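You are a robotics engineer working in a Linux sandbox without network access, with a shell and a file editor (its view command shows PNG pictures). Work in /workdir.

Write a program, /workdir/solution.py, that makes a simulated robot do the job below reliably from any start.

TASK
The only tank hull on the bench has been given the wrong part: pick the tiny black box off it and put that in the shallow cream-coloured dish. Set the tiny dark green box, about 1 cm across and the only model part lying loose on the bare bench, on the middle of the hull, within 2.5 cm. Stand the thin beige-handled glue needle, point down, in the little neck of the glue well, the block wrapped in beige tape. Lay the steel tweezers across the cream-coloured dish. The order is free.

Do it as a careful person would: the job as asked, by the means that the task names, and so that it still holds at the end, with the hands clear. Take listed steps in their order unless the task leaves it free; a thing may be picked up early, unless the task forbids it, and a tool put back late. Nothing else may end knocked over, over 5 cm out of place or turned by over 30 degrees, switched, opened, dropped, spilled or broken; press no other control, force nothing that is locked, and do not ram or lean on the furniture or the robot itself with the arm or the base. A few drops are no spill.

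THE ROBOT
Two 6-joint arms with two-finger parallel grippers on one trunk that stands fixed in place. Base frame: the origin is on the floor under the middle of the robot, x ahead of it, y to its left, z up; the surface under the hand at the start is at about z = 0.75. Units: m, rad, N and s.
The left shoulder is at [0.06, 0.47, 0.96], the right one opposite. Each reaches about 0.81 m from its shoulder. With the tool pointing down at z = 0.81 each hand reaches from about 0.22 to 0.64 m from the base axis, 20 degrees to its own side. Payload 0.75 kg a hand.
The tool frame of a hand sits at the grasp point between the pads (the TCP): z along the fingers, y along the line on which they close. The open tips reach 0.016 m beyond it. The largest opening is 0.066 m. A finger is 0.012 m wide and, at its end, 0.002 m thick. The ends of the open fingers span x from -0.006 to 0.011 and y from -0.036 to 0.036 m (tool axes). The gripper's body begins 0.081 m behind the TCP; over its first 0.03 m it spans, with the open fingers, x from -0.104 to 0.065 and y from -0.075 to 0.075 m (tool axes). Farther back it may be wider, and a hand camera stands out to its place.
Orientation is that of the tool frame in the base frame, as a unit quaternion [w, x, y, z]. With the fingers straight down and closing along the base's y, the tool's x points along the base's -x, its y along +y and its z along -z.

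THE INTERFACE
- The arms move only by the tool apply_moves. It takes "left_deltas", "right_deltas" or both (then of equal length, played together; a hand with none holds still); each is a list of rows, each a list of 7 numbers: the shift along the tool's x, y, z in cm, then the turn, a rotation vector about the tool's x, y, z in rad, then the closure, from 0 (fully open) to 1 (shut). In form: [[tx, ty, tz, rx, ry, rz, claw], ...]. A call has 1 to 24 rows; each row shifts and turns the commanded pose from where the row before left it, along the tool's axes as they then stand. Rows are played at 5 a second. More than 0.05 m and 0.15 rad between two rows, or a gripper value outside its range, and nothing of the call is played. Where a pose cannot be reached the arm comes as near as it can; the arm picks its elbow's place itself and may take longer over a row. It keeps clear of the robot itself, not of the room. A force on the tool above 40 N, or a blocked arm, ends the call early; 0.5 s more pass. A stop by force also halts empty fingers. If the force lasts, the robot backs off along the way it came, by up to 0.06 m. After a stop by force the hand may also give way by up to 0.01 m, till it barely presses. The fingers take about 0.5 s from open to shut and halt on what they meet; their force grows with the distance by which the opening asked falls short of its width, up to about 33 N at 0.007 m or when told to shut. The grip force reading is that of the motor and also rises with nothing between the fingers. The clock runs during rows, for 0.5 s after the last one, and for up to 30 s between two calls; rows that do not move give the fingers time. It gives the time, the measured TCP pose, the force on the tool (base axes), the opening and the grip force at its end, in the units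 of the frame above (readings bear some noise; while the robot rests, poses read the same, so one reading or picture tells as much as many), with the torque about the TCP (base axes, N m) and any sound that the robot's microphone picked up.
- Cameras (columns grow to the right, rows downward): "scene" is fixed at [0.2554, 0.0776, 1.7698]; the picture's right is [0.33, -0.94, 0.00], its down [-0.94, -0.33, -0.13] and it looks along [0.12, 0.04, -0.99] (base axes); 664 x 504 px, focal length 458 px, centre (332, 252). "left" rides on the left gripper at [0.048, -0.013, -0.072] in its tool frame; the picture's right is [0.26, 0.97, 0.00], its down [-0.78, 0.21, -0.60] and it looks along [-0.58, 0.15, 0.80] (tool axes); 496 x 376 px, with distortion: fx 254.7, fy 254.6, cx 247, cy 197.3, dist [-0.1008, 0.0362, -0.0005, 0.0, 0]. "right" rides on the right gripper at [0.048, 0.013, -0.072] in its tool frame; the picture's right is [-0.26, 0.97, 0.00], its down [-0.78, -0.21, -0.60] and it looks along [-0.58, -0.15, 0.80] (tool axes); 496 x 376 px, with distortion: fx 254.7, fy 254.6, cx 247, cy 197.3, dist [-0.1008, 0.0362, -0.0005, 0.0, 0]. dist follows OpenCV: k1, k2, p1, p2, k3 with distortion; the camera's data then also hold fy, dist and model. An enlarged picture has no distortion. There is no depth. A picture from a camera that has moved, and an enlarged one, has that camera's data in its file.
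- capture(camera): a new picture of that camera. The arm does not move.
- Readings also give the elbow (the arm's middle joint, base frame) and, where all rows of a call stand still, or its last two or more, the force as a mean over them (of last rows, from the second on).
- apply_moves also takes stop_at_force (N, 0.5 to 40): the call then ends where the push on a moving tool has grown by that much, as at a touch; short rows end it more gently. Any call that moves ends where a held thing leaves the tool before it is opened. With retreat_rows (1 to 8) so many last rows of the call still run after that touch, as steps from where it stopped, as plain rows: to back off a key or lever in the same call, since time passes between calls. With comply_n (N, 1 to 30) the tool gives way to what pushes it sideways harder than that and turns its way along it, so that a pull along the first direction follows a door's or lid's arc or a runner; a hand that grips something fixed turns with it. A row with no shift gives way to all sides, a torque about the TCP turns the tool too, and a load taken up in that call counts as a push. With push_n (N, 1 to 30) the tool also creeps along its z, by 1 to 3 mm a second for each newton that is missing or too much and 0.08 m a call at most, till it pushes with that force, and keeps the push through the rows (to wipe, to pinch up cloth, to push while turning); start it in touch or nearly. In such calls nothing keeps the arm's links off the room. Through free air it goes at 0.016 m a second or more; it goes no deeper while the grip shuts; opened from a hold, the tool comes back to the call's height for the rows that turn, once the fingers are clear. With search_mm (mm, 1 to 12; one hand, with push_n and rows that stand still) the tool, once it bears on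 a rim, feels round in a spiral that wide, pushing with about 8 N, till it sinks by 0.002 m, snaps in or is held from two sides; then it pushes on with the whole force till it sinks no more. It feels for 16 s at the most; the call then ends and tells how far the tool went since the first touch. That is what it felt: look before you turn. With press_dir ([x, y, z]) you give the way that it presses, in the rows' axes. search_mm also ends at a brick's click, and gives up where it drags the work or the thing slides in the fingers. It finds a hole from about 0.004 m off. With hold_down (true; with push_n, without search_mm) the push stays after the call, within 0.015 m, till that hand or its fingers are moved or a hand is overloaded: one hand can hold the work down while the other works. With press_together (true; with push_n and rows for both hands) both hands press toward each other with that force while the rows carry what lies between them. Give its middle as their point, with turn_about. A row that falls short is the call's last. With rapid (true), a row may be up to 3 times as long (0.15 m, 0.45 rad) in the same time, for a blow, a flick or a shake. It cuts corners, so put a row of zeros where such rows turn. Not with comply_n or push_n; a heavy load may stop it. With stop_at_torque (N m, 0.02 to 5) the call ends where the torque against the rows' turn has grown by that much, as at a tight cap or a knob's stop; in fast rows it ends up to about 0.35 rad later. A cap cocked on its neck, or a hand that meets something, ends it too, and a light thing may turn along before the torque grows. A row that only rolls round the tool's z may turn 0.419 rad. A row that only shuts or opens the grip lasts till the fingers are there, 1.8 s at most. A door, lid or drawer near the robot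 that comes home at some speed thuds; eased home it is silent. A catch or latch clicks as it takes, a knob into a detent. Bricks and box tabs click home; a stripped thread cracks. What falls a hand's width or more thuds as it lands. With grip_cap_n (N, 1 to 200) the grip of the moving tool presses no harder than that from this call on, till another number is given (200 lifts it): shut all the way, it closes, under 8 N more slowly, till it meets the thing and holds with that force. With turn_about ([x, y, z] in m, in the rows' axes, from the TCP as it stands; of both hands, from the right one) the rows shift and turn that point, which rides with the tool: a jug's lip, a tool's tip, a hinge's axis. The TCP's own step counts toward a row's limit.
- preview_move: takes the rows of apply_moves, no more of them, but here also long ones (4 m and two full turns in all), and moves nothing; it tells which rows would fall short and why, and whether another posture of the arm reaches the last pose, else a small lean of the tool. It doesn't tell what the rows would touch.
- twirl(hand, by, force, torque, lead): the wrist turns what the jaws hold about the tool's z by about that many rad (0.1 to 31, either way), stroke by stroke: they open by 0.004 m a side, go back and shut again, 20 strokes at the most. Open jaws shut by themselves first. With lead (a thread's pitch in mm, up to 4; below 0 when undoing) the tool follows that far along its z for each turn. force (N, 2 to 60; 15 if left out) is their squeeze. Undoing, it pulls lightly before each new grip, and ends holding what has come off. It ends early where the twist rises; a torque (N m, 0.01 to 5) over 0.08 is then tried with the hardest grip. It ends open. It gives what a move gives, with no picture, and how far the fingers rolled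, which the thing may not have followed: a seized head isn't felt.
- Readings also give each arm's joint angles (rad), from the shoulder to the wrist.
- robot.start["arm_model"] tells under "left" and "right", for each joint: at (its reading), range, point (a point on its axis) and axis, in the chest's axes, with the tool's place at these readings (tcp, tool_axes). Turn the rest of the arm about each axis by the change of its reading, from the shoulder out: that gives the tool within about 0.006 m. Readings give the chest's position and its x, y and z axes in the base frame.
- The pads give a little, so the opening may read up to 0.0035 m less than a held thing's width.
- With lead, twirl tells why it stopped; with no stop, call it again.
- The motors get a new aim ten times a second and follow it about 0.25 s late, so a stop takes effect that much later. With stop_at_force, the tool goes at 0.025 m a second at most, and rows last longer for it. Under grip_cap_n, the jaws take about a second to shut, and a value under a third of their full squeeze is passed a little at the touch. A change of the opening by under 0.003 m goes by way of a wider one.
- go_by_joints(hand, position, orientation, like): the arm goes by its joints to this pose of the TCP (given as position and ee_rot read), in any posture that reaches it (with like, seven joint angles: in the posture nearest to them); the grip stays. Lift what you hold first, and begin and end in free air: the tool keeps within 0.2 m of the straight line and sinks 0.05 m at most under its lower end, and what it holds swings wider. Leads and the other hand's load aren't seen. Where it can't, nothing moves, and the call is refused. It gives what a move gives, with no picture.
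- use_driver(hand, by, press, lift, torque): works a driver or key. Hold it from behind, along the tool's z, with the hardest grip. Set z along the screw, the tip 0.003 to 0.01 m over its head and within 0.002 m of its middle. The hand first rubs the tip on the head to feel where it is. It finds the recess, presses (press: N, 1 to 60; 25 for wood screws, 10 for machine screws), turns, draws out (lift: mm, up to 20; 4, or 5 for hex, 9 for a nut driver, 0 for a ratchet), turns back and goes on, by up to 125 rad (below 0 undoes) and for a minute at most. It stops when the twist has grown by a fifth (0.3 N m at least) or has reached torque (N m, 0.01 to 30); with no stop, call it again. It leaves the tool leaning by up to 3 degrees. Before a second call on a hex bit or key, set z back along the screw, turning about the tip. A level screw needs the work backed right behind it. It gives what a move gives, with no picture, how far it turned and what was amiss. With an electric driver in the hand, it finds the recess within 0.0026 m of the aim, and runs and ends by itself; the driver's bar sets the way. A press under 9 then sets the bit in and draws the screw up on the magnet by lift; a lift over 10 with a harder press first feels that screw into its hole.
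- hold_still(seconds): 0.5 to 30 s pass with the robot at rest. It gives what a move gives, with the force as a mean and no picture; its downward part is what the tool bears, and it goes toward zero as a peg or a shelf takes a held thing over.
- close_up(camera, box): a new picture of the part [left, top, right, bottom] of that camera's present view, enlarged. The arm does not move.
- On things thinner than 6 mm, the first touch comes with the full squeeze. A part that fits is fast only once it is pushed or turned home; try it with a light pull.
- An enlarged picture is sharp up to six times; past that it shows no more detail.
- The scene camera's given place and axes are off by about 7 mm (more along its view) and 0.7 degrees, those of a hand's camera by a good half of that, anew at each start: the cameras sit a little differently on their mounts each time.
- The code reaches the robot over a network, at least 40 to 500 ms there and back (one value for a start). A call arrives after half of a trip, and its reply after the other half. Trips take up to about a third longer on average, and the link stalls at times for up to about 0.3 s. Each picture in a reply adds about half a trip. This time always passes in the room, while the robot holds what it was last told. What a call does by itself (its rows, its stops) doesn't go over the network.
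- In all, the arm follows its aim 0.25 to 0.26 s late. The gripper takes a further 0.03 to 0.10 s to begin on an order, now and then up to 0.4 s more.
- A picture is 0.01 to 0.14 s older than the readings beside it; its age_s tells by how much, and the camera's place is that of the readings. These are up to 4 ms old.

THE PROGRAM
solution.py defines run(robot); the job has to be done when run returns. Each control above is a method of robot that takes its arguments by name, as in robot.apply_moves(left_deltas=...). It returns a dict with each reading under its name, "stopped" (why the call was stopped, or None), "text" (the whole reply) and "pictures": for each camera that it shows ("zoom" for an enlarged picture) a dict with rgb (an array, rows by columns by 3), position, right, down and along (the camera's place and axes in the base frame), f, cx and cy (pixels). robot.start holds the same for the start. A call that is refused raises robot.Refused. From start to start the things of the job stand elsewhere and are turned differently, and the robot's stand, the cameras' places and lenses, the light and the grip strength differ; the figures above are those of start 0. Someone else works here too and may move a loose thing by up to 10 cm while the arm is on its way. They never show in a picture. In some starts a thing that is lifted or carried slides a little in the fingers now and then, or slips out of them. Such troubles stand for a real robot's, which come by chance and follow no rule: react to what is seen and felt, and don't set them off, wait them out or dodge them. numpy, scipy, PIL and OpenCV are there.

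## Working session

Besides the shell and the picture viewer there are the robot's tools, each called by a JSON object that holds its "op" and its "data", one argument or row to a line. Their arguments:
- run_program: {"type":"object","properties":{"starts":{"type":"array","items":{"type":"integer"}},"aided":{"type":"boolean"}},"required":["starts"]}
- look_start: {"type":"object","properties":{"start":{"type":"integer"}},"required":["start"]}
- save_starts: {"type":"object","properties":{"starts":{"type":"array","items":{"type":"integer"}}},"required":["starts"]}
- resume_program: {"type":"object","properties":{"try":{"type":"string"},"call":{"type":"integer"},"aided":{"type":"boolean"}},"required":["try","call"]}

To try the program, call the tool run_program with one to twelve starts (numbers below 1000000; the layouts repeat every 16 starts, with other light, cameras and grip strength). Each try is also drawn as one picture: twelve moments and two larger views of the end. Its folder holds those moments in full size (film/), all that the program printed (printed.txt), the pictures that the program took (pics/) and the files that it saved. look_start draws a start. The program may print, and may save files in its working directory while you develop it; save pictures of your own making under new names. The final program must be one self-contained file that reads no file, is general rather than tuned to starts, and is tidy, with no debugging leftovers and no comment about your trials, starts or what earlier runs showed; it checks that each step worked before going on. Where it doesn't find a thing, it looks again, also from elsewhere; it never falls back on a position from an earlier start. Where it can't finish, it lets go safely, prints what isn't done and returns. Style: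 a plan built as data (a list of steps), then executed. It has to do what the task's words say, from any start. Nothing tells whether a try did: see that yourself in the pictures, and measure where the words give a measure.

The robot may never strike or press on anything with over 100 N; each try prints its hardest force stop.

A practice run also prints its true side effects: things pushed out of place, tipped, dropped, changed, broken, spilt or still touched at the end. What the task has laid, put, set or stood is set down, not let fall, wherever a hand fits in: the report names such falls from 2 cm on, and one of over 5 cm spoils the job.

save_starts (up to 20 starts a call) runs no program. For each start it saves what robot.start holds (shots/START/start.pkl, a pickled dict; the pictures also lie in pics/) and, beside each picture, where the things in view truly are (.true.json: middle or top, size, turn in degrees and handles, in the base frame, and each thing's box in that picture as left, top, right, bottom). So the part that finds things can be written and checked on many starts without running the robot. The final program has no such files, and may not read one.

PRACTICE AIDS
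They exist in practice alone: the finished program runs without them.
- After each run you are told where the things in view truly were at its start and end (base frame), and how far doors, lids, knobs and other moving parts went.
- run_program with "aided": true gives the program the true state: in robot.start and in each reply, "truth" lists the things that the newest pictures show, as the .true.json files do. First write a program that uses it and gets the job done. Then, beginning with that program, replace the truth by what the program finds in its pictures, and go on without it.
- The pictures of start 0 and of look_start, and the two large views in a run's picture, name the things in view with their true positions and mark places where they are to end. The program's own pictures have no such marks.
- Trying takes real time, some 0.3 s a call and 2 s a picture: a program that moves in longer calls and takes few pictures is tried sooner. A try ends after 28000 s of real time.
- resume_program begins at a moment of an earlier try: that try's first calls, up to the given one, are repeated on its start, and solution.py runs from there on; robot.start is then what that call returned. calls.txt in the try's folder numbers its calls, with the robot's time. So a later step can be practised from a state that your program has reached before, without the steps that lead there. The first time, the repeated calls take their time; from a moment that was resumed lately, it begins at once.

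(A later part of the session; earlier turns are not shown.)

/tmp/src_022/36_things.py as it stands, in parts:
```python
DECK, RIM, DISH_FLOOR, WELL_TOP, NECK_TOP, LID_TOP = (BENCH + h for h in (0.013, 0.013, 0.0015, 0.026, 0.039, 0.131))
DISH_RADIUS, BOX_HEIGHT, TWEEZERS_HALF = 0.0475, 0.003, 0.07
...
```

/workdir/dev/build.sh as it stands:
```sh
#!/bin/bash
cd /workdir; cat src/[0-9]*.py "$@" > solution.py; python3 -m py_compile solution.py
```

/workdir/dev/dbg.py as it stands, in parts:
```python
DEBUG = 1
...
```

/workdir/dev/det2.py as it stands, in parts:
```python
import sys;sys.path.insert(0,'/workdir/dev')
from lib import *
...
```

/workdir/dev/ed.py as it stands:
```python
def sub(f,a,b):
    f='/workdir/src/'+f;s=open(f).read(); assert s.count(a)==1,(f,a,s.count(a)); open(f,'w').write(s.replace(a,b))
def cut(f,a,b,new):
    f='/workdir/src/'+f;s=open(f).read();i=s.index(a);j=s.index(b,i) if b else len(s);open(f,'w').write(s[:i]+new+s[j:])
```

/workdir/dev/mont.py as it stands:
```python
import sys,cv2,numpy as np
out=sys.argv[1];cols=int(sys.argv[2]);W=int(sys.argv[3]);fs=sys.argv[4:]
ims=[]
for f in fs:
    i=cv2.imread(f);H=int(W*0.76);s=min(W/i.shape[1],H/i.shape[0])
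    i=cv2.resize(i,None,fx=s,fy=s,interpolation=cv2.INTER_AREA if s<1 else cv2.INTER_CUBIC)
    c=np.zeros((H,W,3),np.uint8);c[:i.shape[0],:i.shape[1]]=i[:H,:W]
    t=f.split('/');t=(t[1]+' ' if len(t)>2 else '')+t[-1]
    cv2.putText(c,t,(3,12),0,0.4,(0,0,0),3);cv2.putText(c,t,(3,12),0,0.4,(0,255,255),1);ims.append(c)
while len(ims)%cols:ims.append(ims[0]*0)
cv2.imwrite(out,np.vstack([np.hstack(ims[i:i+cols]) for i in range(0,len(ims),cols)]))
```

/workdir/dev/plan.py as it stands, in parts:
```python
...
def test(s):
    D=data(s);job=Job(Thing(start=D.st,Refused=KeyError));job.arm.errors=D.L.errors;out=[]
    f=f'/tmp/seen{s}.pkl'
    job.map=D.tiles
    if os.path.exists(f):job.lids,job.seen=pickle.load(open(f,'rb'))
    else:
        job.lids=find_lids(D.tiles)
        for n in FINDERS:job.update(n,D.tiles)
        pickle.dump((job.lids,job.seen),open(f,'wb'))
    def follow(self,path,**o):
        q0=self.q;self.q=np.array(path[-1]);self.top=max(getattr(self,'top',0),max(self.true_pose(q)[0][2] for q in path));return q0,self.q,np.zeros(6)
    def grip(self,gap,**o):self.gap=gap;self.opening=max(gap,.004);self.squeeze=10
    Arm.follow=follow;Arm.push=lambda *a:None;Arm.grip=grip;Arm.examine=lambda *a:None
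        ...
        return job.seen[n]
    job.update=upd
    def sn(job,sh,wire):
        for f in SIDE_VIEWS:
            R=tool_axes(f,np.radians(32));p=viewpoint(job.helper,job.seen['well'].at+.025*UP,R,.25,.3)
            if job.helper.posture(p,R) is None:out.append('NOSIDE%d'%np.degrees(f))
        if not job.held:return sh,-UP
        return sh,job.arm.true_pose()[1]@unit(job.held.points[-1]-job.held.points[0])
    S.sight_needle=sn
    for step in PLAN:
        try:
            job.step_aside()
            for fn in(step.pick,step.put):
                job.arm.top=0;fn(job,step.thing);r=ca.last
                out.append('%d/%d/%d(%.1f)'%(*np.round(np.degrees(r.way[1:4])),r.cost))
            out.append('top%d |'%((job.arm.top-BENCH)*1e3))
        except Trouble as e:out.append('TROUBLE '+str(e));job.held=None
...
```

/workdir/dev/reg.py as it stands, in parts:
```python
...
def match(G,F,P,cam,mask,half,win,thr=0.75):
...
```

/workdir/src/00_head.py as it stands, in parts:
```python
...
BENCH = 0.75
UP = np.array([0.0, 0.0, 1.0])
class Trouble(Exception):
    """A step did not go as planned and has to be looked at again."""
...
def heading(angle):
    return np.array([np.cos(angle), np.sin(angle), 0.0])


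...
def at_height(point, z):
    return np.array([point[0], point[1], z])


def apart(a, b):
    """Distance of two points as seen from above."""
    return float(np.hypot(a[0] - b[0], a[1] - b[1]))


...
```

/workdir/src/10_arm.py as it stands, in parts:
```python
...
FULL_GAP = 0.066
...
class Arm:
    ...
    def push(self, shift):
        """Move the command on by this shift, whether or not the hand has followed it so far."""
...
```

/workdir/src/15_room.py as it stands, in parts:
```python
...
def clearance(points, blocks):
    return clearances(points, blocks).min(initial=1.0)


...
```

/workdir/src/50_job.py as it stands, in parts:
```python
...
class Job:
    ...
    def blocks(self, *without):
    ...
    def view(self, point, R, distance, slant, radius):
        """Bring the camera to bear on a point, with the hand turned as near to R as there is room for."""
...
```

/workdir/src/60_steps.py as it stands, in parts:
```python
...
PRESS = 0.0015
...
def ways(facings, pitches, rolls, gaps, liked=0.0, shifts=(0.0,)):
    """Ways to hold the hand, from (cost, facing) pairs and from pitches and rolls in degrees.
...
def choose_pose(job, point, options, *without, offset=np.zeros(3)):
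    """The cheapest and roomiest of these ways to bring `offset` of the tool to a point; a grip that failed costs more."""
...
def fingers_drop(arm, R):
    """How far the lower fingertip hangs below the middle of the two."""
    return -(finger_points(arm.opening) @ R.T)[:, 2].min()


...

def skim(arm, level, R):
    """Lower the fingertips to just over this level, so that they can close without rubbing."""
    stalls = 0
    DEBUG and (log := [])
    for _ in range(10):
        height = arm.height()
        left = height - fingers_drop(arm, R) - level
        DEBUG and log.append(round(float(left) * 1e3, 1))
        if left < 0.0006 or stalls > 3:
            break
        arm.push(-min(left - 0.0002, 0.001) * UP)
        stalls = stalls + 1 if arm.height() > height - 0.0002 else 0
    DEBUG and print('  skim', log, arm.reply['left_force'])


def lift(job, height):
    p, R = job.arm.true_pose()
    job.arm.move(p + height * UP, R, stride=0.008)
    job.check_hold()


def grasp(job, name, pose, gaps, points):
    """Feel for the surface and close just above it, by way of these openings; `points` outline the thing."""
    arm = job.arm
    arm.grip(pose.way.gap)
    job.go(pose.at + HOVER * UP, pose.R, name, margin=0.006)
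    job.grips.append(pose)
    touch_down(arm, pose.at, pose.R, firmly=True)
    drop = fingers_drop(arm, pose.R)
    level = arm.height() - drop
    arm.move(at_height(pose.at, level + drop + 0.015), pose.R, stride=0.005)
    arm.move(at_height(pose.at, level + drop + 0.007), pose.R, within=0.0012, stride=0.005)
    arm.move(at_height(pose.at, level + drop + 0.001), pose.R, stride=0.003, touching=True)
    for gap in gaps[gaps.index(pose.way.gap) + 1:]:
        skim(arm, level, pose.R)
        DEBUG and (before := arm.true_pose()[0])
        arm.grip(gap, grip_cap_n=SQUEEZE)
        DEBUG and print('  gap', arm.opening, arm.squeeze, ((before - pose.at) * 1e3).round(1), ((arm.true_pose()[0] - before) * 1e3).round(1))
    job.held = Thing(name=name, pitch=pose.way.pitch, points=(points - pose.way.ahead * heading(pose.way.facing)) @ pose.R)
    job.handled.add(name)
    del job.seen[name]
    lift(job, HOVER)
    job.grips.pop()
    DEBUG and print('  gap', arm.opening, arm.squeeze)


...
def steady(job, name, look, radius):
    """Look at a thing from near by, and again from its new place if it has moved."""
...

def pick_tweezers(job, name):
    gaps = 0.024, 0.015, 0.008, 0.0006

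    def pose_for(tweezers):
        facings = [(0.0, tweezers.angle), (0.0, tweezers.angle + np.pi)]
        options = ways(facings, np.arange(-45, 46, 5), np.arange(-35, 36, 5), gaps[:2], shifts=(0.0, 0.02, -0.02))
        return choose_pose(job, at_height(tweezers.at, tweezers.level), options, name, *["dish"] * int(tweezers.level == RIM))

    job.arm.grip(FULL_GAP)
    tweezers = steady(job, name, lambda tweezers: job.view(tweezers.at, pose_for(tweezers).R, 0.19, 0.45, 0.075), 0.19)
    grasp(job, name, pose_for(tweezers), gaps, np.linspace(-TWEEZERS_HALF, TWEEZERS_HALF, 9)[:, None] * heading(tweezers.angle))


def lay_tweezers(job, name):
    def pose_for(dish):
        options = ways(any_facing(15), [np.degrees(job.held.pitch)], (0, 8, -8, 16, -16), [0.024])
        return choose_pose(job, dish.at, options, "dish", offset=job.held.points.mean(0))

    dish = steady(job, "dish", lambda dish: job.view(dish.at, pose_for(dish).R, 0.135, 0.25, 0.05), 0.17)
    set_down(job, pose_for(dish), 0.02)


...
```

{"op": "run_program", "data": {
  "starts": [46,47,40,34,37,51]
}}

```text
start 46: the program ran to its end; ended at 452 s after 253 calls; force stops 0; side effects: none; picture: runs/029_start46/film.png
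truly, at the start (base frame, m): glue needle middle [0.32, 0.136, 0.752], turned 0.0 degrees; taped glue well middle [0.327, 0.0, 0.769], turned -90.0 degrees; stowage box middle [0.43, 0.17, 0.765], turned -90.0 degrees; dish flaps top [0.46, 0.342, 0.751], turned -82.0 degrees; stowage box middle [0.419, 0.271, 0.751], turned -68.0 degrees; glue-stained reject hull middle [0.43, 0.17, 0.759], turned 0.0 degrees; steel tweezers middle [0.66, 0.236, 0.754], turned 167.0 degrees; taped flap dish middle [0.46, 0.342, 0.756], turned -82.0 degrees; lid middle [0.474, -0.002, 0.868], turned 70.0 degrees; lid middle [0.5, 0.05, 0.878], turned -134.0 degrees; glue bottle middle [0.474, -0.002, 0.811], turned 70.0 degrees; glue remover bottle middle [0.5, 0.05, 0.816], turned -134.0 degrees; hatch cover middle [0.383, -0.066, 0.752], turned -90.0 degrees; hatch cover middle [0.395, -0.06, 0.752], turned -50.0 degrees; hatch cover middle [0.404, -0.069, 0.755], turned -20.0 degrees; hatch cover middle [0.387, -0.082, 0.755], turned 110.0 degrees
truly, at the end (base frame, m): glue needle middle [0.322, 0.006, 0.789], turned 68.0 degrees; taped glue well middle [0.327, 0.0, 0.769], turned -90.0 degrees; dish flaps top [0.46, 0.34, 0.751], turned -83.0 degrees; stowage box middle [0.43, 0.167, 0.765], turned -90.0 degrees; glue-stained reject hull middle [0.431, 0.169, 0.759], turned 0.0 degrees; steel tweezers middle [0.458, 0.341, 0.767], turned -165.0 degrees; taped flap dish middle [0.46, 0.34, 0.756], turned -83.0 degrees; counting scale middle [0.31, -0.68, 0.759], turned -87.0 degrees; reject bin middle [0.555, -0.47, 0.813], turned -90.0 degrees; counting scale tare button middle [0.227, -0.739, 0.769], slid to -0.0 (shut 0.0, open 0.002); hatch dish middle [0.286,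 -0.221, 0.757], turned -90.0 degrees; masking tape middle [0.605, -0.32, 0.762], turned -90.0 degrees
truly, parts that move: tweezer arm turns from 0 (shut) to 6 (open) degrees: -0 at the start, -0 to 6.1 on the way, -0 at the end; counting scale tare button slides from 0 (shut) to 2 (open) mm: -0 at the start, -0 to -0 on the way, -0 at the end

start 47: the program ran to its end; ended at 382 s after 234 calls; force stops 0; side effects: none; picture: runs/029_start47/film.png
truly, at the start (base frame, m): glue needle middle [0.32, 0.136, 0.752], turned 0.0 degrees; taped glue well middle [0.327, 0.0, 0.769], turned -90.0 degrees; stowage box middle [0.43, 0.17, 0.765], turned -90.0 degrees; dish flaps top [0.447, 0.261, 0.751], turned 13.0 degrees; glue-stained reject hull middle [0.43, 0.17, 0.759], turned 0.0 degrees; steel tweezers middle [0.605, 0.15, 0.754], turned 123.0 degrees; taped flap dish middle [0.447, 0.261, 0.756], turned 13.0 degrees; lid middle [0.474, -0.002, 0.868], turned 70.0 degrees; lid middle [0.5, 0.05, 0.878], turned -134.0 degrees; glue bottle middle [0.474, -0.002, 0.811], turned 70.0 degrees; hatch cover middle [0.383, -0.066, 0.752], turned -90.0 degrees; hatch cover middle [0.395, -0.06, 0.752], turned -50.0 degrees; glue remover bottle middle [0.5, 0.05, 0.816], turned -134.0 degrees; hatch cover middle [0.404, -0.069, 0.755], turned -20.0 degrees; hatch cover middle [0.387, -0.082, 0.755], turned 110.0 degrees; spare wheel middle [0.387, -0.081, 0.753], turned -90.0 degrees
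truly, at the end (base frame, m): glue needle middle [0.324, 0.001, 0.788], turned -23.0 degrees; taped glue well middle [0.327, 0.0, 0.769], turned -90.0 degrees; dish flaps top [0.446, 0.258, 0.751], turned 14.0 degrees; stowage box middle [0.427, 0.168, 0.765], turned 89.0 degrees; glue-stained reject hull middle [0.431, 0.168, 0.759], turned 0.0 degrees; steel tweezers middle [0.446, 0.259, 0.766], turned 179.0 degrees; taped flap dish middle [0.446, 0.258, 0.756], turned 14.0 degrees; counting scale middle [0.31, -0.68, 0.759], turned -87.0 degrees; reject bin middle [0.555, -0.47, 0.813], turned -90.0 degrees; counting scale tare button middle [0.227, -0.739, 0.769], slid to -0.0 (shut 0.0, open 0.002); hatch dish middle [0.286, -0.221, 0.757], turned -90.0 degrees; masking tape middle [0.605, -0.32, 0.762], turned -90.0 degrees
truly, parts that move: tweezer arm turns from 0 (shut) to 6 (open) degrees: -0 at the start, -0 to 6.1 on the way, -0 at the end; counting scale tare button slides from 0 (shut) to 2 (open) mm: -0 at the start, -0 to -0 on the way, -0 at the end

start 40: the program ran to its end; ended at 826 s after 519 calls; force stops 0; side effects: tweezers was dropped, not set down; picture: runs/029_start40/film.png
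truly, at the start (base frame, m): glue needle middle [0.32, 0.136, 0.752], turned 0.0 degrees; taped glue well middle [0.327, 0.0, 0.769], turned -90.0 degrees; stowage box middle [0.43, 0.17, 0.765], turned -90.0 degrees; dish flaps top [0.634, 0.259, 0.751], turned 117.0 degrees; glue-stained reject hull middle [0.43, 0.17, 0.759], turned 0.0 degrees; steel tweezers middle [0.646, 0.118, 0.754], turned -125.0 degrees; taped flap dish middle [0.634, 0.259, 0.756], turned 117.0 degrees; lid middle [0.474, -0.002, 0.868], turned 70.0 degrees; lid middle [0.5, 0.05, 0.878], turned -134.0 degrees; glue bottle middle [0.474, -0.002, 0.811], turned 70.0 degrees; glue remover bottle middle [0.5, 0.05, 0.816], turned -134.0 degrees; hatch cover middle [0.383, -0.066, 0.752], turned -90.0 degrees; hatch cover middle [0.395, -0.06, 0.752], turned -50.0 degrees; hatch cover middle [0.404, -0.069, 0.755], turned -20.0 degrees; hatch cover middle [0.387, -0.082, 0.755], turned 110.0 degrees; black dipping cap middle [0.274, 0.023, 0.754], turned -90.0 degrees
truly, at the end (base frame, m): glue needle middle [0.323, 0.002, 0.788], turned 22.0 degrees; taped glue well middle [0.327, 0.0, 0.769], turned -90.0 degrees; dish flaps top [0.631, 0.258, 0.751], turned 117.0 degrees; stowage box middle [0.435, 0.17, 0.765], turned -90.0 degrees; glue-stained reject hull middle [0.438, 0.169, 0.759], turned 0.0 degrees; taped flap dish middle [0.631, 0.258, 0.756], turned 117.0 degrees; counting scale middle [0.31, -0.68, 0.759], turned -87.0 degrees; reject bin middle [0.555, -0.47, 0.813], turned -90.0 degrees; counting scale tare button middle [0.227, -0.739, 0.769], slid to -0.0 (shut 0.0, open 0.002); hatch dish middle [0.286, -0.221, 0.757], turned -90.0 degrees; masking tape middle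 [0.605, -0.32, 0.762], turned -90.0 degrees
truly, parts that move: tweezer arm turns from 0 (shut) to 6 (open) degrees: -0 at the start, -0 to 2.4 on the way, -0 at the end; drying fan vanes turns from 0 (shut) to 180 (open) degrees: 0 at the start, 0 to 0 on the way, 0 at the end; dial turns from 0 (shut) to 355 (open) degrees: 0 at the start, 0 to 0 on the way, 0 at the end; counting scale tare button slides from 0 (shut) to 2 (open) mm: -0 at the start, -0 to -0 on the way, -0 at the end
Trouble: the fingers do not hold the tweezers
Trouble: no picture shows the tweezers
Trouble: no picture shows the tweezers
Trouble: no picture shows the tweezers
Trouble: no picture shows the tweezers
Trouble: no picture shows the tweezers
Not done: lay the tweezers across the dish

start 34: the program ran to its end; ended at 400 s after 243 calls; force stops 0; side effects: none; picture: runs/029_start34/film.png
truly, at the start (base frame, m): glue needle middle [0.32, 0.136, 0.752], turned 0.0 degrees; taped glue well middle [0.366, 0.051, 0.769], turned 82.0 degrees; dish flaps top [0.397, 0.263, 0.751], turned -86.0 degrees; stowage box middle [0.32, 0.236, 0.751], turned 133.0 degrees; glue-stained reject hull middle [0.43, 0.17, 0.759], turned 0.0 degrees; steel tweezers middle [0.58, 0.132, 0.754], turned 153.0 degrees; taped flap dish middle [0.397, 0.263, 0.756], turned -86.0 degrees; lid middle [0.474, -0.002, 0.868], turned 70.0 degrees; lid middle [0.5, 0.05, 0.878], turned -134.0 degrees; black dipping cap middle [0.274, 0.023, 0.754], turned -90.0 degrees; hook dish middle [0.261, -0.062, 0.757], turned -90.0 degrees; glue bottle middle [0.474, -0.002, 0.811], turned 70.0 degrees; hatch cover middle [0.395, -0.06, 0.752], turned -50.0 degrees; plate dish middle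 [0.33, -0.133, 0.757], turned -90.0 degrees; wheel dish middle [0.407, -0.079, 0.757], turned -90.0 degrees; glue remover bottle middle [0.5, 0.05, 0.816], turned -134.0 degrees
truly, at the end (base frame, m): glue needle middle [0.37, 0.045, 0.788], turned -23.0 degrees; taped glue well middle [0.366, 0.051, 0.769], turned 82.0 degrees; stowage box middle [0.39, 0.242, 0.753], turned 135.0 degrees; dish flaps top [0.4, 0.264, 0.751], turned -86.0 degrees; stowage box middle [0.423, 0.168, 0.765], turned 91.0 degrees; glue-stained reject hull middle [0.426, 0.17, 0.759], turned 1.0 degrees; steel tweezers middle [0.398, 0.266, 0.766], turned -180.0 degrees; taped flap dish middle [0.4, 0.264, 0.756], turned -86.0 degrees; counting scale middle [0.31, -0.68, 0.759], turned -87.0 degrees; reject bin middle [0.555, -0.47, 0.813], turned -90.0 degrees; counting scale tare button middle [0.227, -0.739, 0.769], slid to -0.0 (shut 0.0, open 0.002); hatch dish middle [0.286, -0.22, 0.757], turned -90.0 degrees; masking tape middle [0.605, -0.32, 0.762], turned -90.0 degrees; plate dish middle [0.33, -0.133, 0.757], turned -90.0 degrees
truly, parts that move: dial turns from 0 (shut) to 355 (open) degrees: 0 at the start, 0 to 0 on the way, 0 at the end; tweezer arm turns from 0 (shut) to 6 (open) degrees: -0 at the start, -0 to 6.1 on the way, -0 at the end; counting scale tare button slides from 0 (shut) to 2 (open) mm: -0 at the start, -0 to -0 on the way, -0 at the end

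start 37: the program ran to its end; ended at 412 s after 248 calls; force stops 0; side effects: none; picture: runs/029_start37/film.png
truly, at the start (base frame, m): glue needle middle [0.32, 0.136, 0.752], turned 0.0 degrees; taped glue well middle [0.327, 0.0, 0.769], turned -90.0 degrees; stowage box middle [0.43, 0.17, 0.765], turned -90.0 degrees; dish flaps top [0.557, 0.276, 0.751], turned 151.0 degrees; glue-stained reject hull middle [0.43, 0.17, 0.759], turned 0.0 degrees; steel tweezers middle [0.443, 0.113, 0.754], turned 175.0 degrees; taped flap dish middle [0.557, 0.276, 0.756], turned 151.0 degrees; lid middle [0.474, -0.002, 0.868], turned 70.0 degrees; lid middle [0.5, 0.05, 0.878], turned -134.0 degrees; glue bottle middle [0.474, -0.002, 0.811], turned 70.0 degrees; glue remover bottle middle [0.5, 0.05, 0.816], turned -134.0 degrees; black dipping cap middle [0.274, 0.023, 0.754], turned -90.0 degrees; hatch cover middle [0.395, -0.06, 0.752], turned -50.0 degrees; hatch cover middle [0.383, -0.066, 0.752], turned -90.0 degrees; hatch cover middle [0.404, -0.069, 0.755], turned -20.0 degrees; hatch cover middle [0.387, -0.082, 0.755], turned 110.0 degrees
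truly, at the end (base frame, m): glue needle middle [0.33, 0.004, 0.788], turned 25.0 degrees; taped glue well middle [0.327, 0.0, 0.769], turned -90.0 degrees; dish flaps top [0.558, 0.279, 0.751], turned 150.0 degrees; stowage box middle [0.427, 0.17, 0.765], turned 91.0 degrees; glue-stained reject hull middle [0.428, 0.17, 0.759], turned 0.0 degrees; steel tweezers middle [0.553, 0.285, 0.767], turned 166.0 degrees; taped flap dish middle [0.558, 0.279, 0.756], turned 150.0 degrees; counting scale middle [0.31, -0.68, 0.759], turned -87.0 degrees; reject bin middle [0.555, -0.47, 0.813], turned -90.0 degrees; counting scale tare button middle [0.227, -0.739, 0.769], slid to -0.0 (shut 0.0, open 0.002); hatch dish middle [0.286, -0.221, 0.757], turned -90.0 degrees; masking tape middle [0.605, -0.32, 0.762], turned -90.0 degrees
truly, parts that move: tweezer arm turns from 0 (shut) to 6 (open) degrees: -0 at the start, -0 to 6.1 on the way, -0 at the end; dial turns from 0 (shut) to 355 (open) degrees: 0 at the start, 0 to 0 on the way, 0 at the end; counting scale tare button slides from 0 (shut) to 2 (open) mm: -0 at the start, -0 to -0 on the way, -0 at the end

start 51: the program ran to its end; ended at 499 s after 287 calls; force stops 0; side effects: none; picture: runs/029_start51/film.png
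truly, at the start (base frame, m): glue needle middle [0.32, 0.136, 0.752], turned 0.0 degrees; taped glue well middle [0.327, 0.0, 0.769], turned -90.0 degrees; stowage box middle [0.43, 0.17, 0.765], turned -90.0 degrees; dish flaps top [0.412, 0.349, 0.751], turned -116.0 degrees; glue-stained reject hull middle [0.43, 0.17, 0.759], turned 0.0 degrees; steel tweezers middle [0.636, 0.139, 0.754], turned 144.0 degrees; taped flap dish middle [0.412, 0.349, 0.756], turned -116.0 degrees; lid middle [0.474, -0.002, 0.868], turned 70.0 degrees; lid middle [0.5, 0.05, 0.878], turned -134.0 degrees; glue bottle middle [0.474, -0.002, 0.811], turned 70.0 degrees; glue remover bottle middle [0.5, 0.05, 0.816], turned -134.0 degrees; black dipping cap middle [0.274, 0.023, 0.754], turned -90.0 degrees; hatch cover middle [0.383, -0.066, 0.752], turned -90.0 degrees; hatch cover middle [0.395, -0.06, 0.752], turned -50.0 degrees; hatch cover middle [0.404, -0.069, 0.755], turned -20.0 degrees; hatch cover middle [0.387, -0.082, 0.755], turned 110.0 degrees
truly, at the end (base frame, m): glue needle middle [0.329, 0.008, 0.788], turned 23.0 degrees; taped glue well middle [0.327, 0.0, 0.769], turned -90.0 degrees; dish flaps top [0.413, 0.347, 0.751], turned -117.0 degrees; stowage box middle [0.429, 0.17, 0.765], turned 90.0 degrees; glue-stained reject hull middle [0.432, 0.169, 0.759], turned 0.0 degrees; steel tweezers middle [0.412, 0.365, 0.767], turned 105.0 degrees; taped flap dish middle [0.413, 0.347, 0.756], turned -117.0 degrees; counting scale middle [0.31, -0.68, 0.759], turned -87.0 degrees; counting scale tare button middle [0.227, -0.739, 0.769], slid to -0.0 (shut 0.0, open 0.002); reject bin middle [0.555, -0.47, 0.813], turned -90.0 degrees; hatch dish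 middle [0.286, -0.221, 0.757], turned -90.0 degrees; masking tape middle [0.605, -0.32, 0.762], turned -90.0 degrees
truly, parts that move: counting scale tare button slides from 0 (shut) to 2 (open) mm: -0 at the start, -0 to -0 on the way, -0 at the end; tweezer arm turns from 0 (shut) to 6 (open) degrees: -0 at the start, -0 to 6.1 on the way, -0 at the end
```

```bash
cd /workdir; sed -n '/== tweezers 1/,/== tweezers 3/p' runs/029_start40/full.txt | grep -v " see [hdwbgn]" | cut -c1-150;  sed -n '/== tweezers 1/,/== tweezers 3/p' runs/028_start40/full.txt | grep "see twe\|axes"; ls runs/029_start40/film; echo; sed -n '/== tweezers 1/,/== needle/p' runs/029_start51/full.txt | grep -v " see [hwbgn]" | cut -c1-150
```

```text
== tweezers 1 281.6
  axes [416.   0. -30.] [24, 0, 20] 1.44
  see tweezers ([0.6501, 0.1196, 0.753], 237, 0.99, False)
  axes [417.   0. -30.] [24, 0, 20] 1.39
  touch [0.8, 0.9, 0.9] 0.8 [-0.   0.9] [-7.7, 4.3, 8.9]
  skim [4.6, 2.2, 1.9, 0.1] [-22.6, 11.5, 6.7]
  gap 0.0149 0.1 [ 0.6 -0.3  7.9] [ 0.1 -0.2 -0.3]
  skim [2.1, 1.3, 0.4] [-23.8, 12.7, 6.8]
  gap 0.0092 1.2 [ 0.9 -0.3  5.9] [ 1.6 -1.2  1.5]
  skim [3.3, 3.2, 3.1, 2.8, 2.6] [-8.3, 4.0, 8.6]
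  gap 0.0005 21.4 [ 3.3 -1.7  6.8] [ 0.4 -0.2 -0. ]
Trouble: the fingers do not hold the tweezers
-- call 207
  see tweezers None
== tweezers 2 396.6
  see tweezers None
  see tweezers None
  see tweezers None
  see tweezers None
  see tweezers None
  see tweezers None
  see tweezers None
  see tweezers None
  see tweezers None
  see tweezers None
  see tweezers None
Trouble: no picture shows the tweezers
-- call 255
  see tweezers None
== tweezers 3 458.9
  axes [416.   0. -30.] [24, 0, 20] 1.44
  see tweezers ([0.6513, 0.1213, 0.753], 236, 0.99, False)
  axes [416.   0. -30.] [24, 0, 20] 1.4
00_0s.png
01_37s.png
02_87s.png
03_124s.png
04_175s.png
05_250s.png
06_345s.png
07_459s.png
08_584s.png
09_648s.png
10_749s.png
11_826s.png

== tweezers 1 273.7
  axes [324.  35.   0.] [24, 0, 11] 0.8
  see tweezers ([0.6534, 0.1275, 0.753], 146, 0.96, False)
  axes [326.  35.   0.] [24, 0, 11] 0.98
  touch [0.7, 0.7, 0.9] 0.9 [ 2.3 -0.4] [-10.1, 5.3, 5.7]
  skim [5.3, 5.2, 5.5, 4.6, 4.3, 2.6, 2.3, 0.7, 0.3] [-5.6, 3.4, 5.3]
  gap 0.0151 0.0 [ 3.7 -0.3  4.1] [ 0.5  0.3 -0.2]
  skim [0.1] [-2.5, 1.9, 3.2]
  gap 0.0089 0.0 [4.1 0.  3.9] [-0.8 -1.1 -0.3]
  skim [-0.1] [-14.7, 6.4, 5.4]
  gap 0.0027 14.1 [ 3.4 -1.1  3.6] [1.4 0.7 0.1]
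  gap 0.0027 13.7
  axes [-75.  35.   0.] [24, 0, 24] 0.72
  see dish ([0.4222, 0.3478, 0.763], 0, 0.88, '')
  axes [-75.  35.   0.] [24, 0, 24] 0.72
  touch [0.9, 0.8] 0.8 [ 0.7 -0.9] [4.9, 2.2, 8.9]
-- call 210
  see dish ([0.4219, 0.3466, 0.763], 0, 0.94, '')
  see tweezers ([0.4195, 0.3618, 0.766], 105, 0.83, np.True_)
== needle 1 382.1
```

View /workdir/runs/029_start40/film.png

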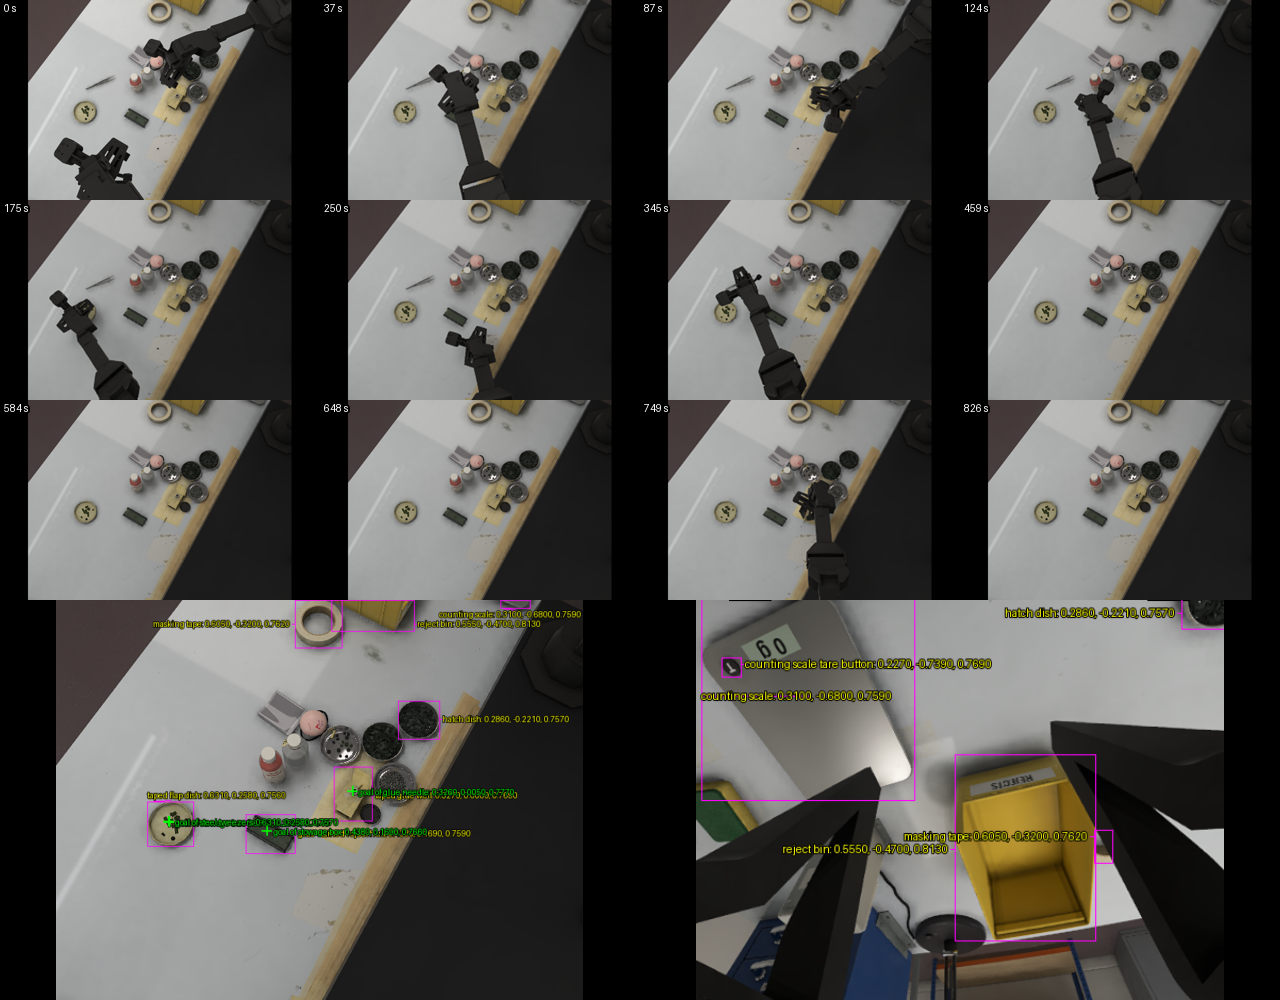

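```bash
cd /workdir; sed -n 183,208p runs/029_start40/calls.txt | tr '\n' ';'; cat > solution.py <<'E'
def run(robot):
    def look(): robot.close_up(camera='left',box=[130,40,370,220])
    def g(mm,n=3,**k):
        r=robot.apply_moves(left_deltas=[[0]*6+[1-mm/66]]*n,**k); print(mm,r['left_finger_gap'],r['left_grasp_force'],r['left_position'])
    print(robot.start['left_finger_gap'],robot.start['left_position'])
    look(); g(5.5); look(); g(2); look(); robot.capture(camera='left')
E
```

```text
183 354.8 s apply_moves;184 355.9 s apply_moves;185 358.0 s apply_moves;186 359.5 s apply_moves;187 361.0 s apply_moves;188 362.4 s apply_moves;189 363.8 s apply_moves;190 365.2 s apply_moves;191 366.7 s apply_moves;192 368.6 s apply_moves;193 369.7 s apply_moves;194 370.8 s apply_moves;195 371.9 s apply_moves;196 373.3 s apply_moves;197 374.4 s apply_moves;198 375.5 s apply_moves;199 377.6 s apply_moves;200 378.8 s apply_moves;201 379.9 s apply_moves;202 381.1 s apply_moves;203 382.2 s apply_moves;204 383.2 s apply_moves;205 384.9 s apply_moves;206 387.1 s apply_moves;207 388.4 s apply_moves;208 393.9 s apply_moves;
```

{"op": "resume_program", "data": {
  "try": "029_start40",
  "call": 204
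}}

```text
start 40: the program ran to its end; ended at 388 s after 6 calls; force stops 0; side effects: tweezers is still touched; tweezers arm is still touched; picture: runs/030_start40/film.png
truly, at the start (base frame, m): glue needle middle [0.32, 0.136, 0.752], turned 0.0 degrees; taped glue well middle [0.327, 0.0, 0.769], turned -90.0 degrees; stowage box middle [0.43, 0.17, 0.765], turned -90.0 degrees; dish flaps top [0.634, 0.259, 0.751], turned 117.0 degrees; glue-stained reject hull middle [0.43, 0.17, 0.759], turned 0.0 degrees; steel tweezers middle [0.646, 0.118, 0.754], turned -125.0 degrees; taped flap dish middle [0.634, 0.259, 0.756], turned 117.0 degrees; lid middle [0.474, -0.002, 0.868], turned 70.0 degrees; lid middle [0.5, 0.05, 0.878], turned -134.0 degrees; glue bottle middle [0.474, -0.002, 0.811], turned 70.0 degrees; glue remover bottle middle [0.5, 0.05, 0.816], turned -134.0 degrees; hatch cover middle [0.383, -0.066, 0.752], turned -90.0 degrees; hatch cover middle [0.395, -0.06, 0.752], turned -50.0 degrees; hatch cover middle [0.404, -0.069, 0.755], turned -20.0 degrees; hatch cover middle [0.387, -0.082, 0.755], turned 110.0 degrees; black dipping cap middle [0.274, 0.023, 0.754], turned -90.0 degrees
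truly, at the end (base frame, m): glue needle middle [0.32, 0.136, 0.752], turned 0.0 degrees; taped glue well middle [0.327, 0.0, 0.769], turned -90.0 degrees; dish flaps top [0.631, 0.258, 0.751], turned 117.0 degrees; glue-stained reject hull middle [0.438, 0.169, 0.759], turned 0.0 degrees; steel tweezers middle [0.651, 0.114, 0.754], turned -119.0 degrees; taped flap dish middle [0.631, 0.258, 0.756], turned 117.0 degrees; tweezer arm middle [0.652, 0.112, 0.754], turned to 5.7 degrees (shut 0.0, open 6.0); mud flap middle [0.641, 0.238, 0.754], turned 38.0 degrees; mud flap middle [0.629, 0.241, 0.754], turned -142.0 degrees; mud flap middle [0.633, 0.253, 0.754], turned 149.0 degrees; mud flap middle [0.648, 0.256, 0.752], turned 152.0 degrees; mud flap middle [0.623, 0.258, 0.752], turned 44.0 degrees; mud flap middle [0.636, 0.262, 0.752], turned -30.0 degrees; mud flap middle [0.614, 0.264, 0.752], turned -49.0 degrees; glue remover bottle middle [0.5, 0.05, 0.816], turned -134.0 degrees; lid middle [0.5, 0.05, 0.878], turned -134.0 degrees
truly, parts that move: tweezer arm turns from 0 (shut) to 6 (open) degrees: -0 at the start, -0 to 5.7 on the way, 5.7 at the end
0.0097 [0.6455, 0.1241, 0.7686]
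5.5 0.0081 2.9 [0.6462, 0.1237, 0.7684]
2 0.004 2.5 [0.6464, 0.1233, 0.7699]
```

```bash
cd /workdir; python3 dev/mont.py v/t.png 2 520 $(ls runs/030_start40/pics/*.png | tail -4)
```

```text
(no output)
```

View /workdir/v/t.png

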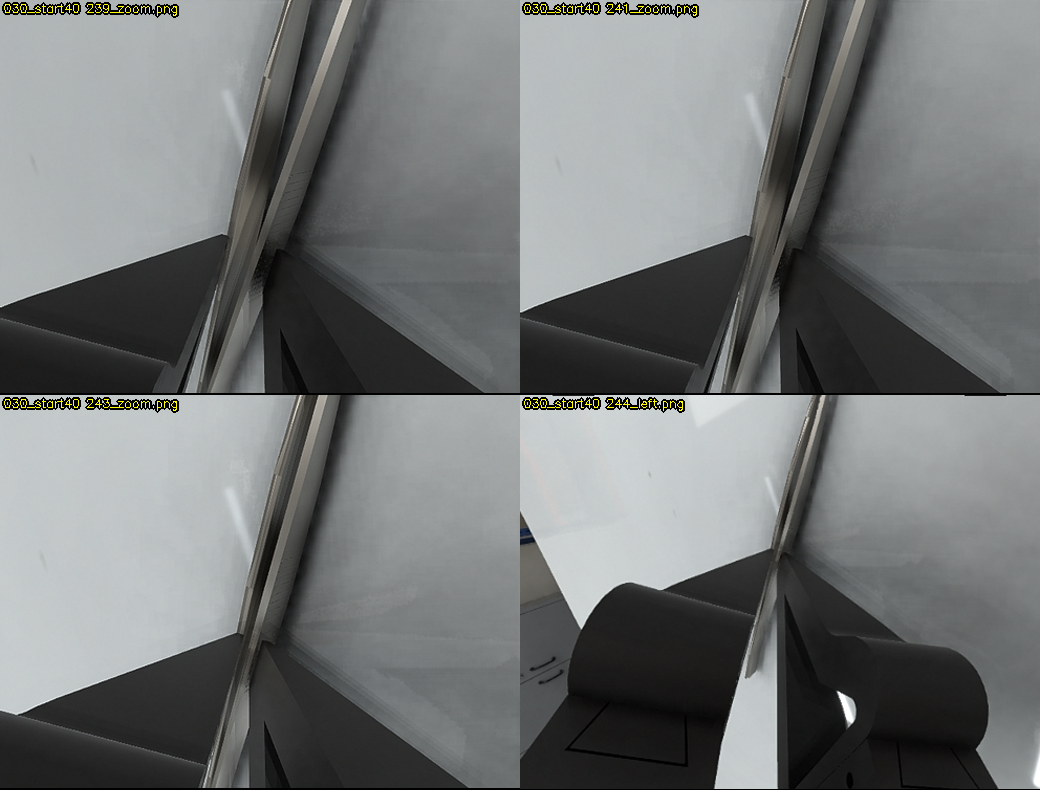

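```bash
cd /workdir; python3 - <<'E'
import re,glob,numpy as np
for f in sorted(glob.glob('runs/02[1289]*/full.txt')):
    T=[];dish=None
    for l in open(f):
        m=re.match(r'  see (tweezers|dish) \(\[([-\d.]+), ([-\d.]+), ([-\d.]+)\], (-?\d+), ([\d.]+), ([\w.\']*)\)',l)
        if l.startswith('== tweezers 1'): k=len(T)
        if m:
            p=np.array([float(m[2]),float(m[3])])
            if m[1]=='dish': dish=p
            else: T.append((p,np.radians(int(m[5])),float(m[6]),dish))
    try:
        s,c=T[k-1],T[k];a=c[1];R=np.array([[np.cos(a),np.sin(a)],[-np.sin(a),np.cos(a)]])
        e=T[-1];a2=e[1];R2=np.array([[np.cos(a2),np.sin(a2)],[-np.sin(a2),np.cos(a2)]])
        print(f.split('/')[1],'close-scene',(R@(c[0]-s[0])*1e3).round(),s[2],c[2],round(np.degrees(c[1]-s[1])),' end',(R2@(e[0]-e[3])*1e3).round(),e[2])
    except Exception as ex: pass
E
```

```text
021_start17 close-scene [2. 1.] 0.99 0.99 0  end [2. 5.] 0.76
021_start19 close-scene [-12.   1.] 0.98 0.96 2  end [16. -4.] 0.83
021_start20 close-scene [-4. -2.] 0.99 0.96 2  end [2. 1.] 0.85
021_start22 close-scene [2. 0.] 0.97 0.99 0  end [ 4. -2.] 0.84
021_start23 close-scene [-17.  -2.] 0.97 0.98 -1  end [17. -2.] 0.78
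021_start25 close-scene [-6.  2.] 0.97 0.99 -1  end [-10.  -0.] 0.85
021_start27 close-scene [-1.  1.] 1.0 0.98 0  end [4. 0.] 0.77
021_start28 close-scene [ 1. -0.] 0.96 0.93 1  end [-1.  3.] 0.83
022_start29 close-scene [ 1. -1.] 0.95 0.94 1  end [ 2. -3.] 0.84
022_start30 close-scene [ 1. -1.] 0.98 0.95 0  end [-6. -4.] 0.86
022_start31 close-scene [1. 0.] 0.99 0.95 1  end [-6. -2.] 0.79
022_start33 close-scene [0. 1.] 0.98 0.99 -1  end [-2. -0.] 0.83
022_start35 close-scene [-10.   1.] 0.98 0.98 2  end [16. -1.] 0.89
022_start36 close-scene [-2. -2.] 0.99 0.96 1  end [ 2. -1.] 0.76
022_start41 close-scene [-2.  2.] 0.97 1.0 -1  end [ 2. -1.] 0.82
022_start42 close-scene [ 3. -2.] 0.98 0.97 1  end [-3. -0.] 0.76
028_start34 close-scene [-6.  1.] 0.99 0.96 0  end [-230.   36.] 0.96
028_start40 close-scene [ 1. -2.] 0.99 0.99 0  end [109.  92.] 0.99
028_start44 close-scene [ 0. -0.] 0.98 0.96 0  end [ 3. -1.] 0.83
028_start46 close-scene [1. 0.] 0.97 0.96 -1  end [ 2. -1.] 0.74
028_start51 close-scene [-12.  -1.] 1.0 0.96 0  end [-314.   53.] 0.96
029_start34 close-scene [ 1. -1.] 0.99 0.96 0  end [-2.  2.] 0.68
029_start37 close-scene [-1. -0.] 0.99 0.94 0  end [ 5. -2.] 0.82
029_start40 close-scene [ 2. -2.] 0.99 0.99 1  end [110.  93.] 0.99
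029_start46 close-scene [1. 1.] 0.97 0.96 -1  end [-3.  1.] 0.74
029_start47 close-scene [2. 0.] 1.0 0.96 0  end [-4.  3.] 0.8
029_start51 close-scene [-11.   2.] 1.0 0.96 2  end [16. -2.] 0.82
```

```bash
cd /workdir; cat > /tmp/e4.py <<'E'
import sys; sys.path.insert(0,'/workdir/dev')
from ed import *
cut('60_steps.py','def pick_tweezers','def lay_tweezers','''def tweezers_points(angle):
    return np.linspace(-TWEEZERS_HALF, TWEEZERS_HALF, 9)[:, None] * heading(angle)


def pick_tweezers(job, name):
    """A hand that leans sideways grips only the blades' edges, so it rather comes askew and lets the jaws turn them."""
    gaps = 0.024, 0.015, 0.008, 0.0006

    def pose_for(tweezers):
        point, without = at_height(tweezers.at, tweezers.level), [name] + ["dish"] * int(tweezers.level == RIM)
        options = []
        for skew in np.radians([0, 15, -15, 30, -30, 45, -45]):
            swept = np.concatenate([point + tweezers_points(tweezers.angle + part * skew) for part in (0.5, 1.0)])
            if skew == 0 or tweezers.level == BENCH and clearance(swept, job.blocks(name)) > 0.008:
                facings = [(abs(skew), tweezers.angle + skew + end) for end in (0.0, np.pi)]
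                openings = gaps[:2] if skew == 0 else [gaps[0] + 0.03 * np.tan(abs(skew))]
                options += ways(facings, np.arange(-45, 51, 5), (0, 5, -5, 10, -10), openings, shifts=(0.0, 0.02, -0.02))
        options += ways([(3.0, tweezers.angle), (3.0, tweezers.angle + np.pi)], np.arange(-40, 41, 10), (18, -18, 25, -25), gaps[:2])
        return choose_pose(job, point, options, *without)

    job.arm.grip(FULL_GAP)
    from_above = job.seen[name]
    tweezers = steady(job, name, lambda tweezers: job.view(tweezers.at, pose_for(tweezers).R, 0.19, 0.45, 0.075), 0.19)
    # Their ends show better from above than from near by.
    slide = (from_above.at - tweezers.at) @ heading(tweezers.angle) * heading(tweezers.angle)
    if apart(tweezers.at + slide, from_above.at) < 0.005 and np.linalg.norm(slide) < 0.025:
        tweezers.at = tweezers.at + slide
    pose = pose_for(tweezers)
    grasp(job, name, pose, gaps, tweezers_points(pose.way.facing))


''')
cut('60_steps.py','def skim','def lift','''def skim(arm, level, R):
    """Lower the fingertips to just over this level, so that they can close without rubbing; whether they got there."""
    stalls = 0
    DEBUG and (log := [])
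    for _ in range(16):
        height = arm.height()
        left = height - fingers_drop(arm, R) - level
        DEBUG and log.append(round(float(left) * 1e3, 1))
        if left < 0.0006 or stalls > 4:
            break
        arm.push(-np.clip(0.6 * left, 0.0006, PRESS) * UP)
        stalls = stalls + 1 if arm.height() > height - 0.0002 else 0
    DEBUG and print('  skim', log, arm.reply['left_force'])
    return left < 0.0018


''')
sub('60_steps.py','''    for gap in gaps[gaps.index(pose.way.gap) + 1:]:
        skim(arm, level, pose.R)
''','''    for gap in [gap for gap in gaps if gap < pose.way.gap]:
        if not skim(arm, level, pose.R):
            arm.grip(arm.opening + 0.008)
            raise Trouble(f"the fingers do not get down beside the {name}")
''')
E
python3 /tmp/e4.py; dev/build.sh dev/dbg.py; cd dev; sed -i 's/^    S.sight_needle=sn/    S.sight_needle=sn;S.skim=lambda *a:True/; s/if os.path.exists(f)/if os.path.exists(f)/' plan.py; export OMP_NUM_THREADS=1; time python3 plan.py | cut -d'|' -f3,4
```

```text
 331/35/0(0.8) 0/35/0(0.7) top54 | 270/-22/0(0.1) -45/68/0(0.0) top129 
 7/30/-10(1.1) -45/30/0(0.6) top56 | 270/-22/0(0.1) -45/68/0(0.0) top130 
 332/25/-10(0.9) 0/25/0(0.5) top56 | 270/-10/8(0.4) -45/80/0(0.8) top150 
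 324/35/0(0.8) -75/35/0(0.7) top54 | 270/-22/0(0.1) -45/68/0(0.0) top129 
 458/-25/-10(1.3) -90/-25/0(0.5) top90 | 270/-22/0(0.1) -45/68/0(0.0) top130 
 176/-20/0(0.5) -105/-20/0(0.4) top70 | 270/-22/0(0.1) -45/68/0(0.0) top130 
 363/35/0(1.2) -60/35/0(0.7) top90 | 269/-22/0(0.1) -45/68/0(0.0) top130 
 329/35/0(0.9) -30/35/0(0.6) top54 | 270/-22/0(0.1) -45/68/0(0.0) top130 
 TROUBLE there is no room for the hand at [0.65 0.12 0.75] 270/-22/0(0.1) -45/68/0(0.0) top130 |
 164/-25/10(2.0) -15/-25/0(0.4) top89 | 270/-22/0(0.1) -45/68/0(0.0) top150 
 202/-25/10(1.1) -15/-25/0(0.4) top70 | 270/-22/0(0.1) -45/68/0(0.0) top129 
 84/-15/-10(0.6) -105/-15/0(0.3) top70 | 270/-22/0(0.1) -45/68/0(0.0) top130 
 536/0/-10(0.8) -15/0/0(0.0) top69 | 270/-22/0(0.1) -45/68/0(0.0) top129 
 322/35/-5(1.4) -60/35/0(0.7) top54 | 270/-22/0(0.1) -45/68/0(0.0) top130 
 347/25/0(0.5) 15/25/0(0.5) top56 | 270/-22/0(0.1) -45/68/0(0.0) top130 
 302/25/0(0.5) 0/25/0(0.5) top56 | 270/-22/0(0.1) -45/68/0(0.0) top130 
real	4m51.846s
user	8m41.838s
sys	0m22.755s
```

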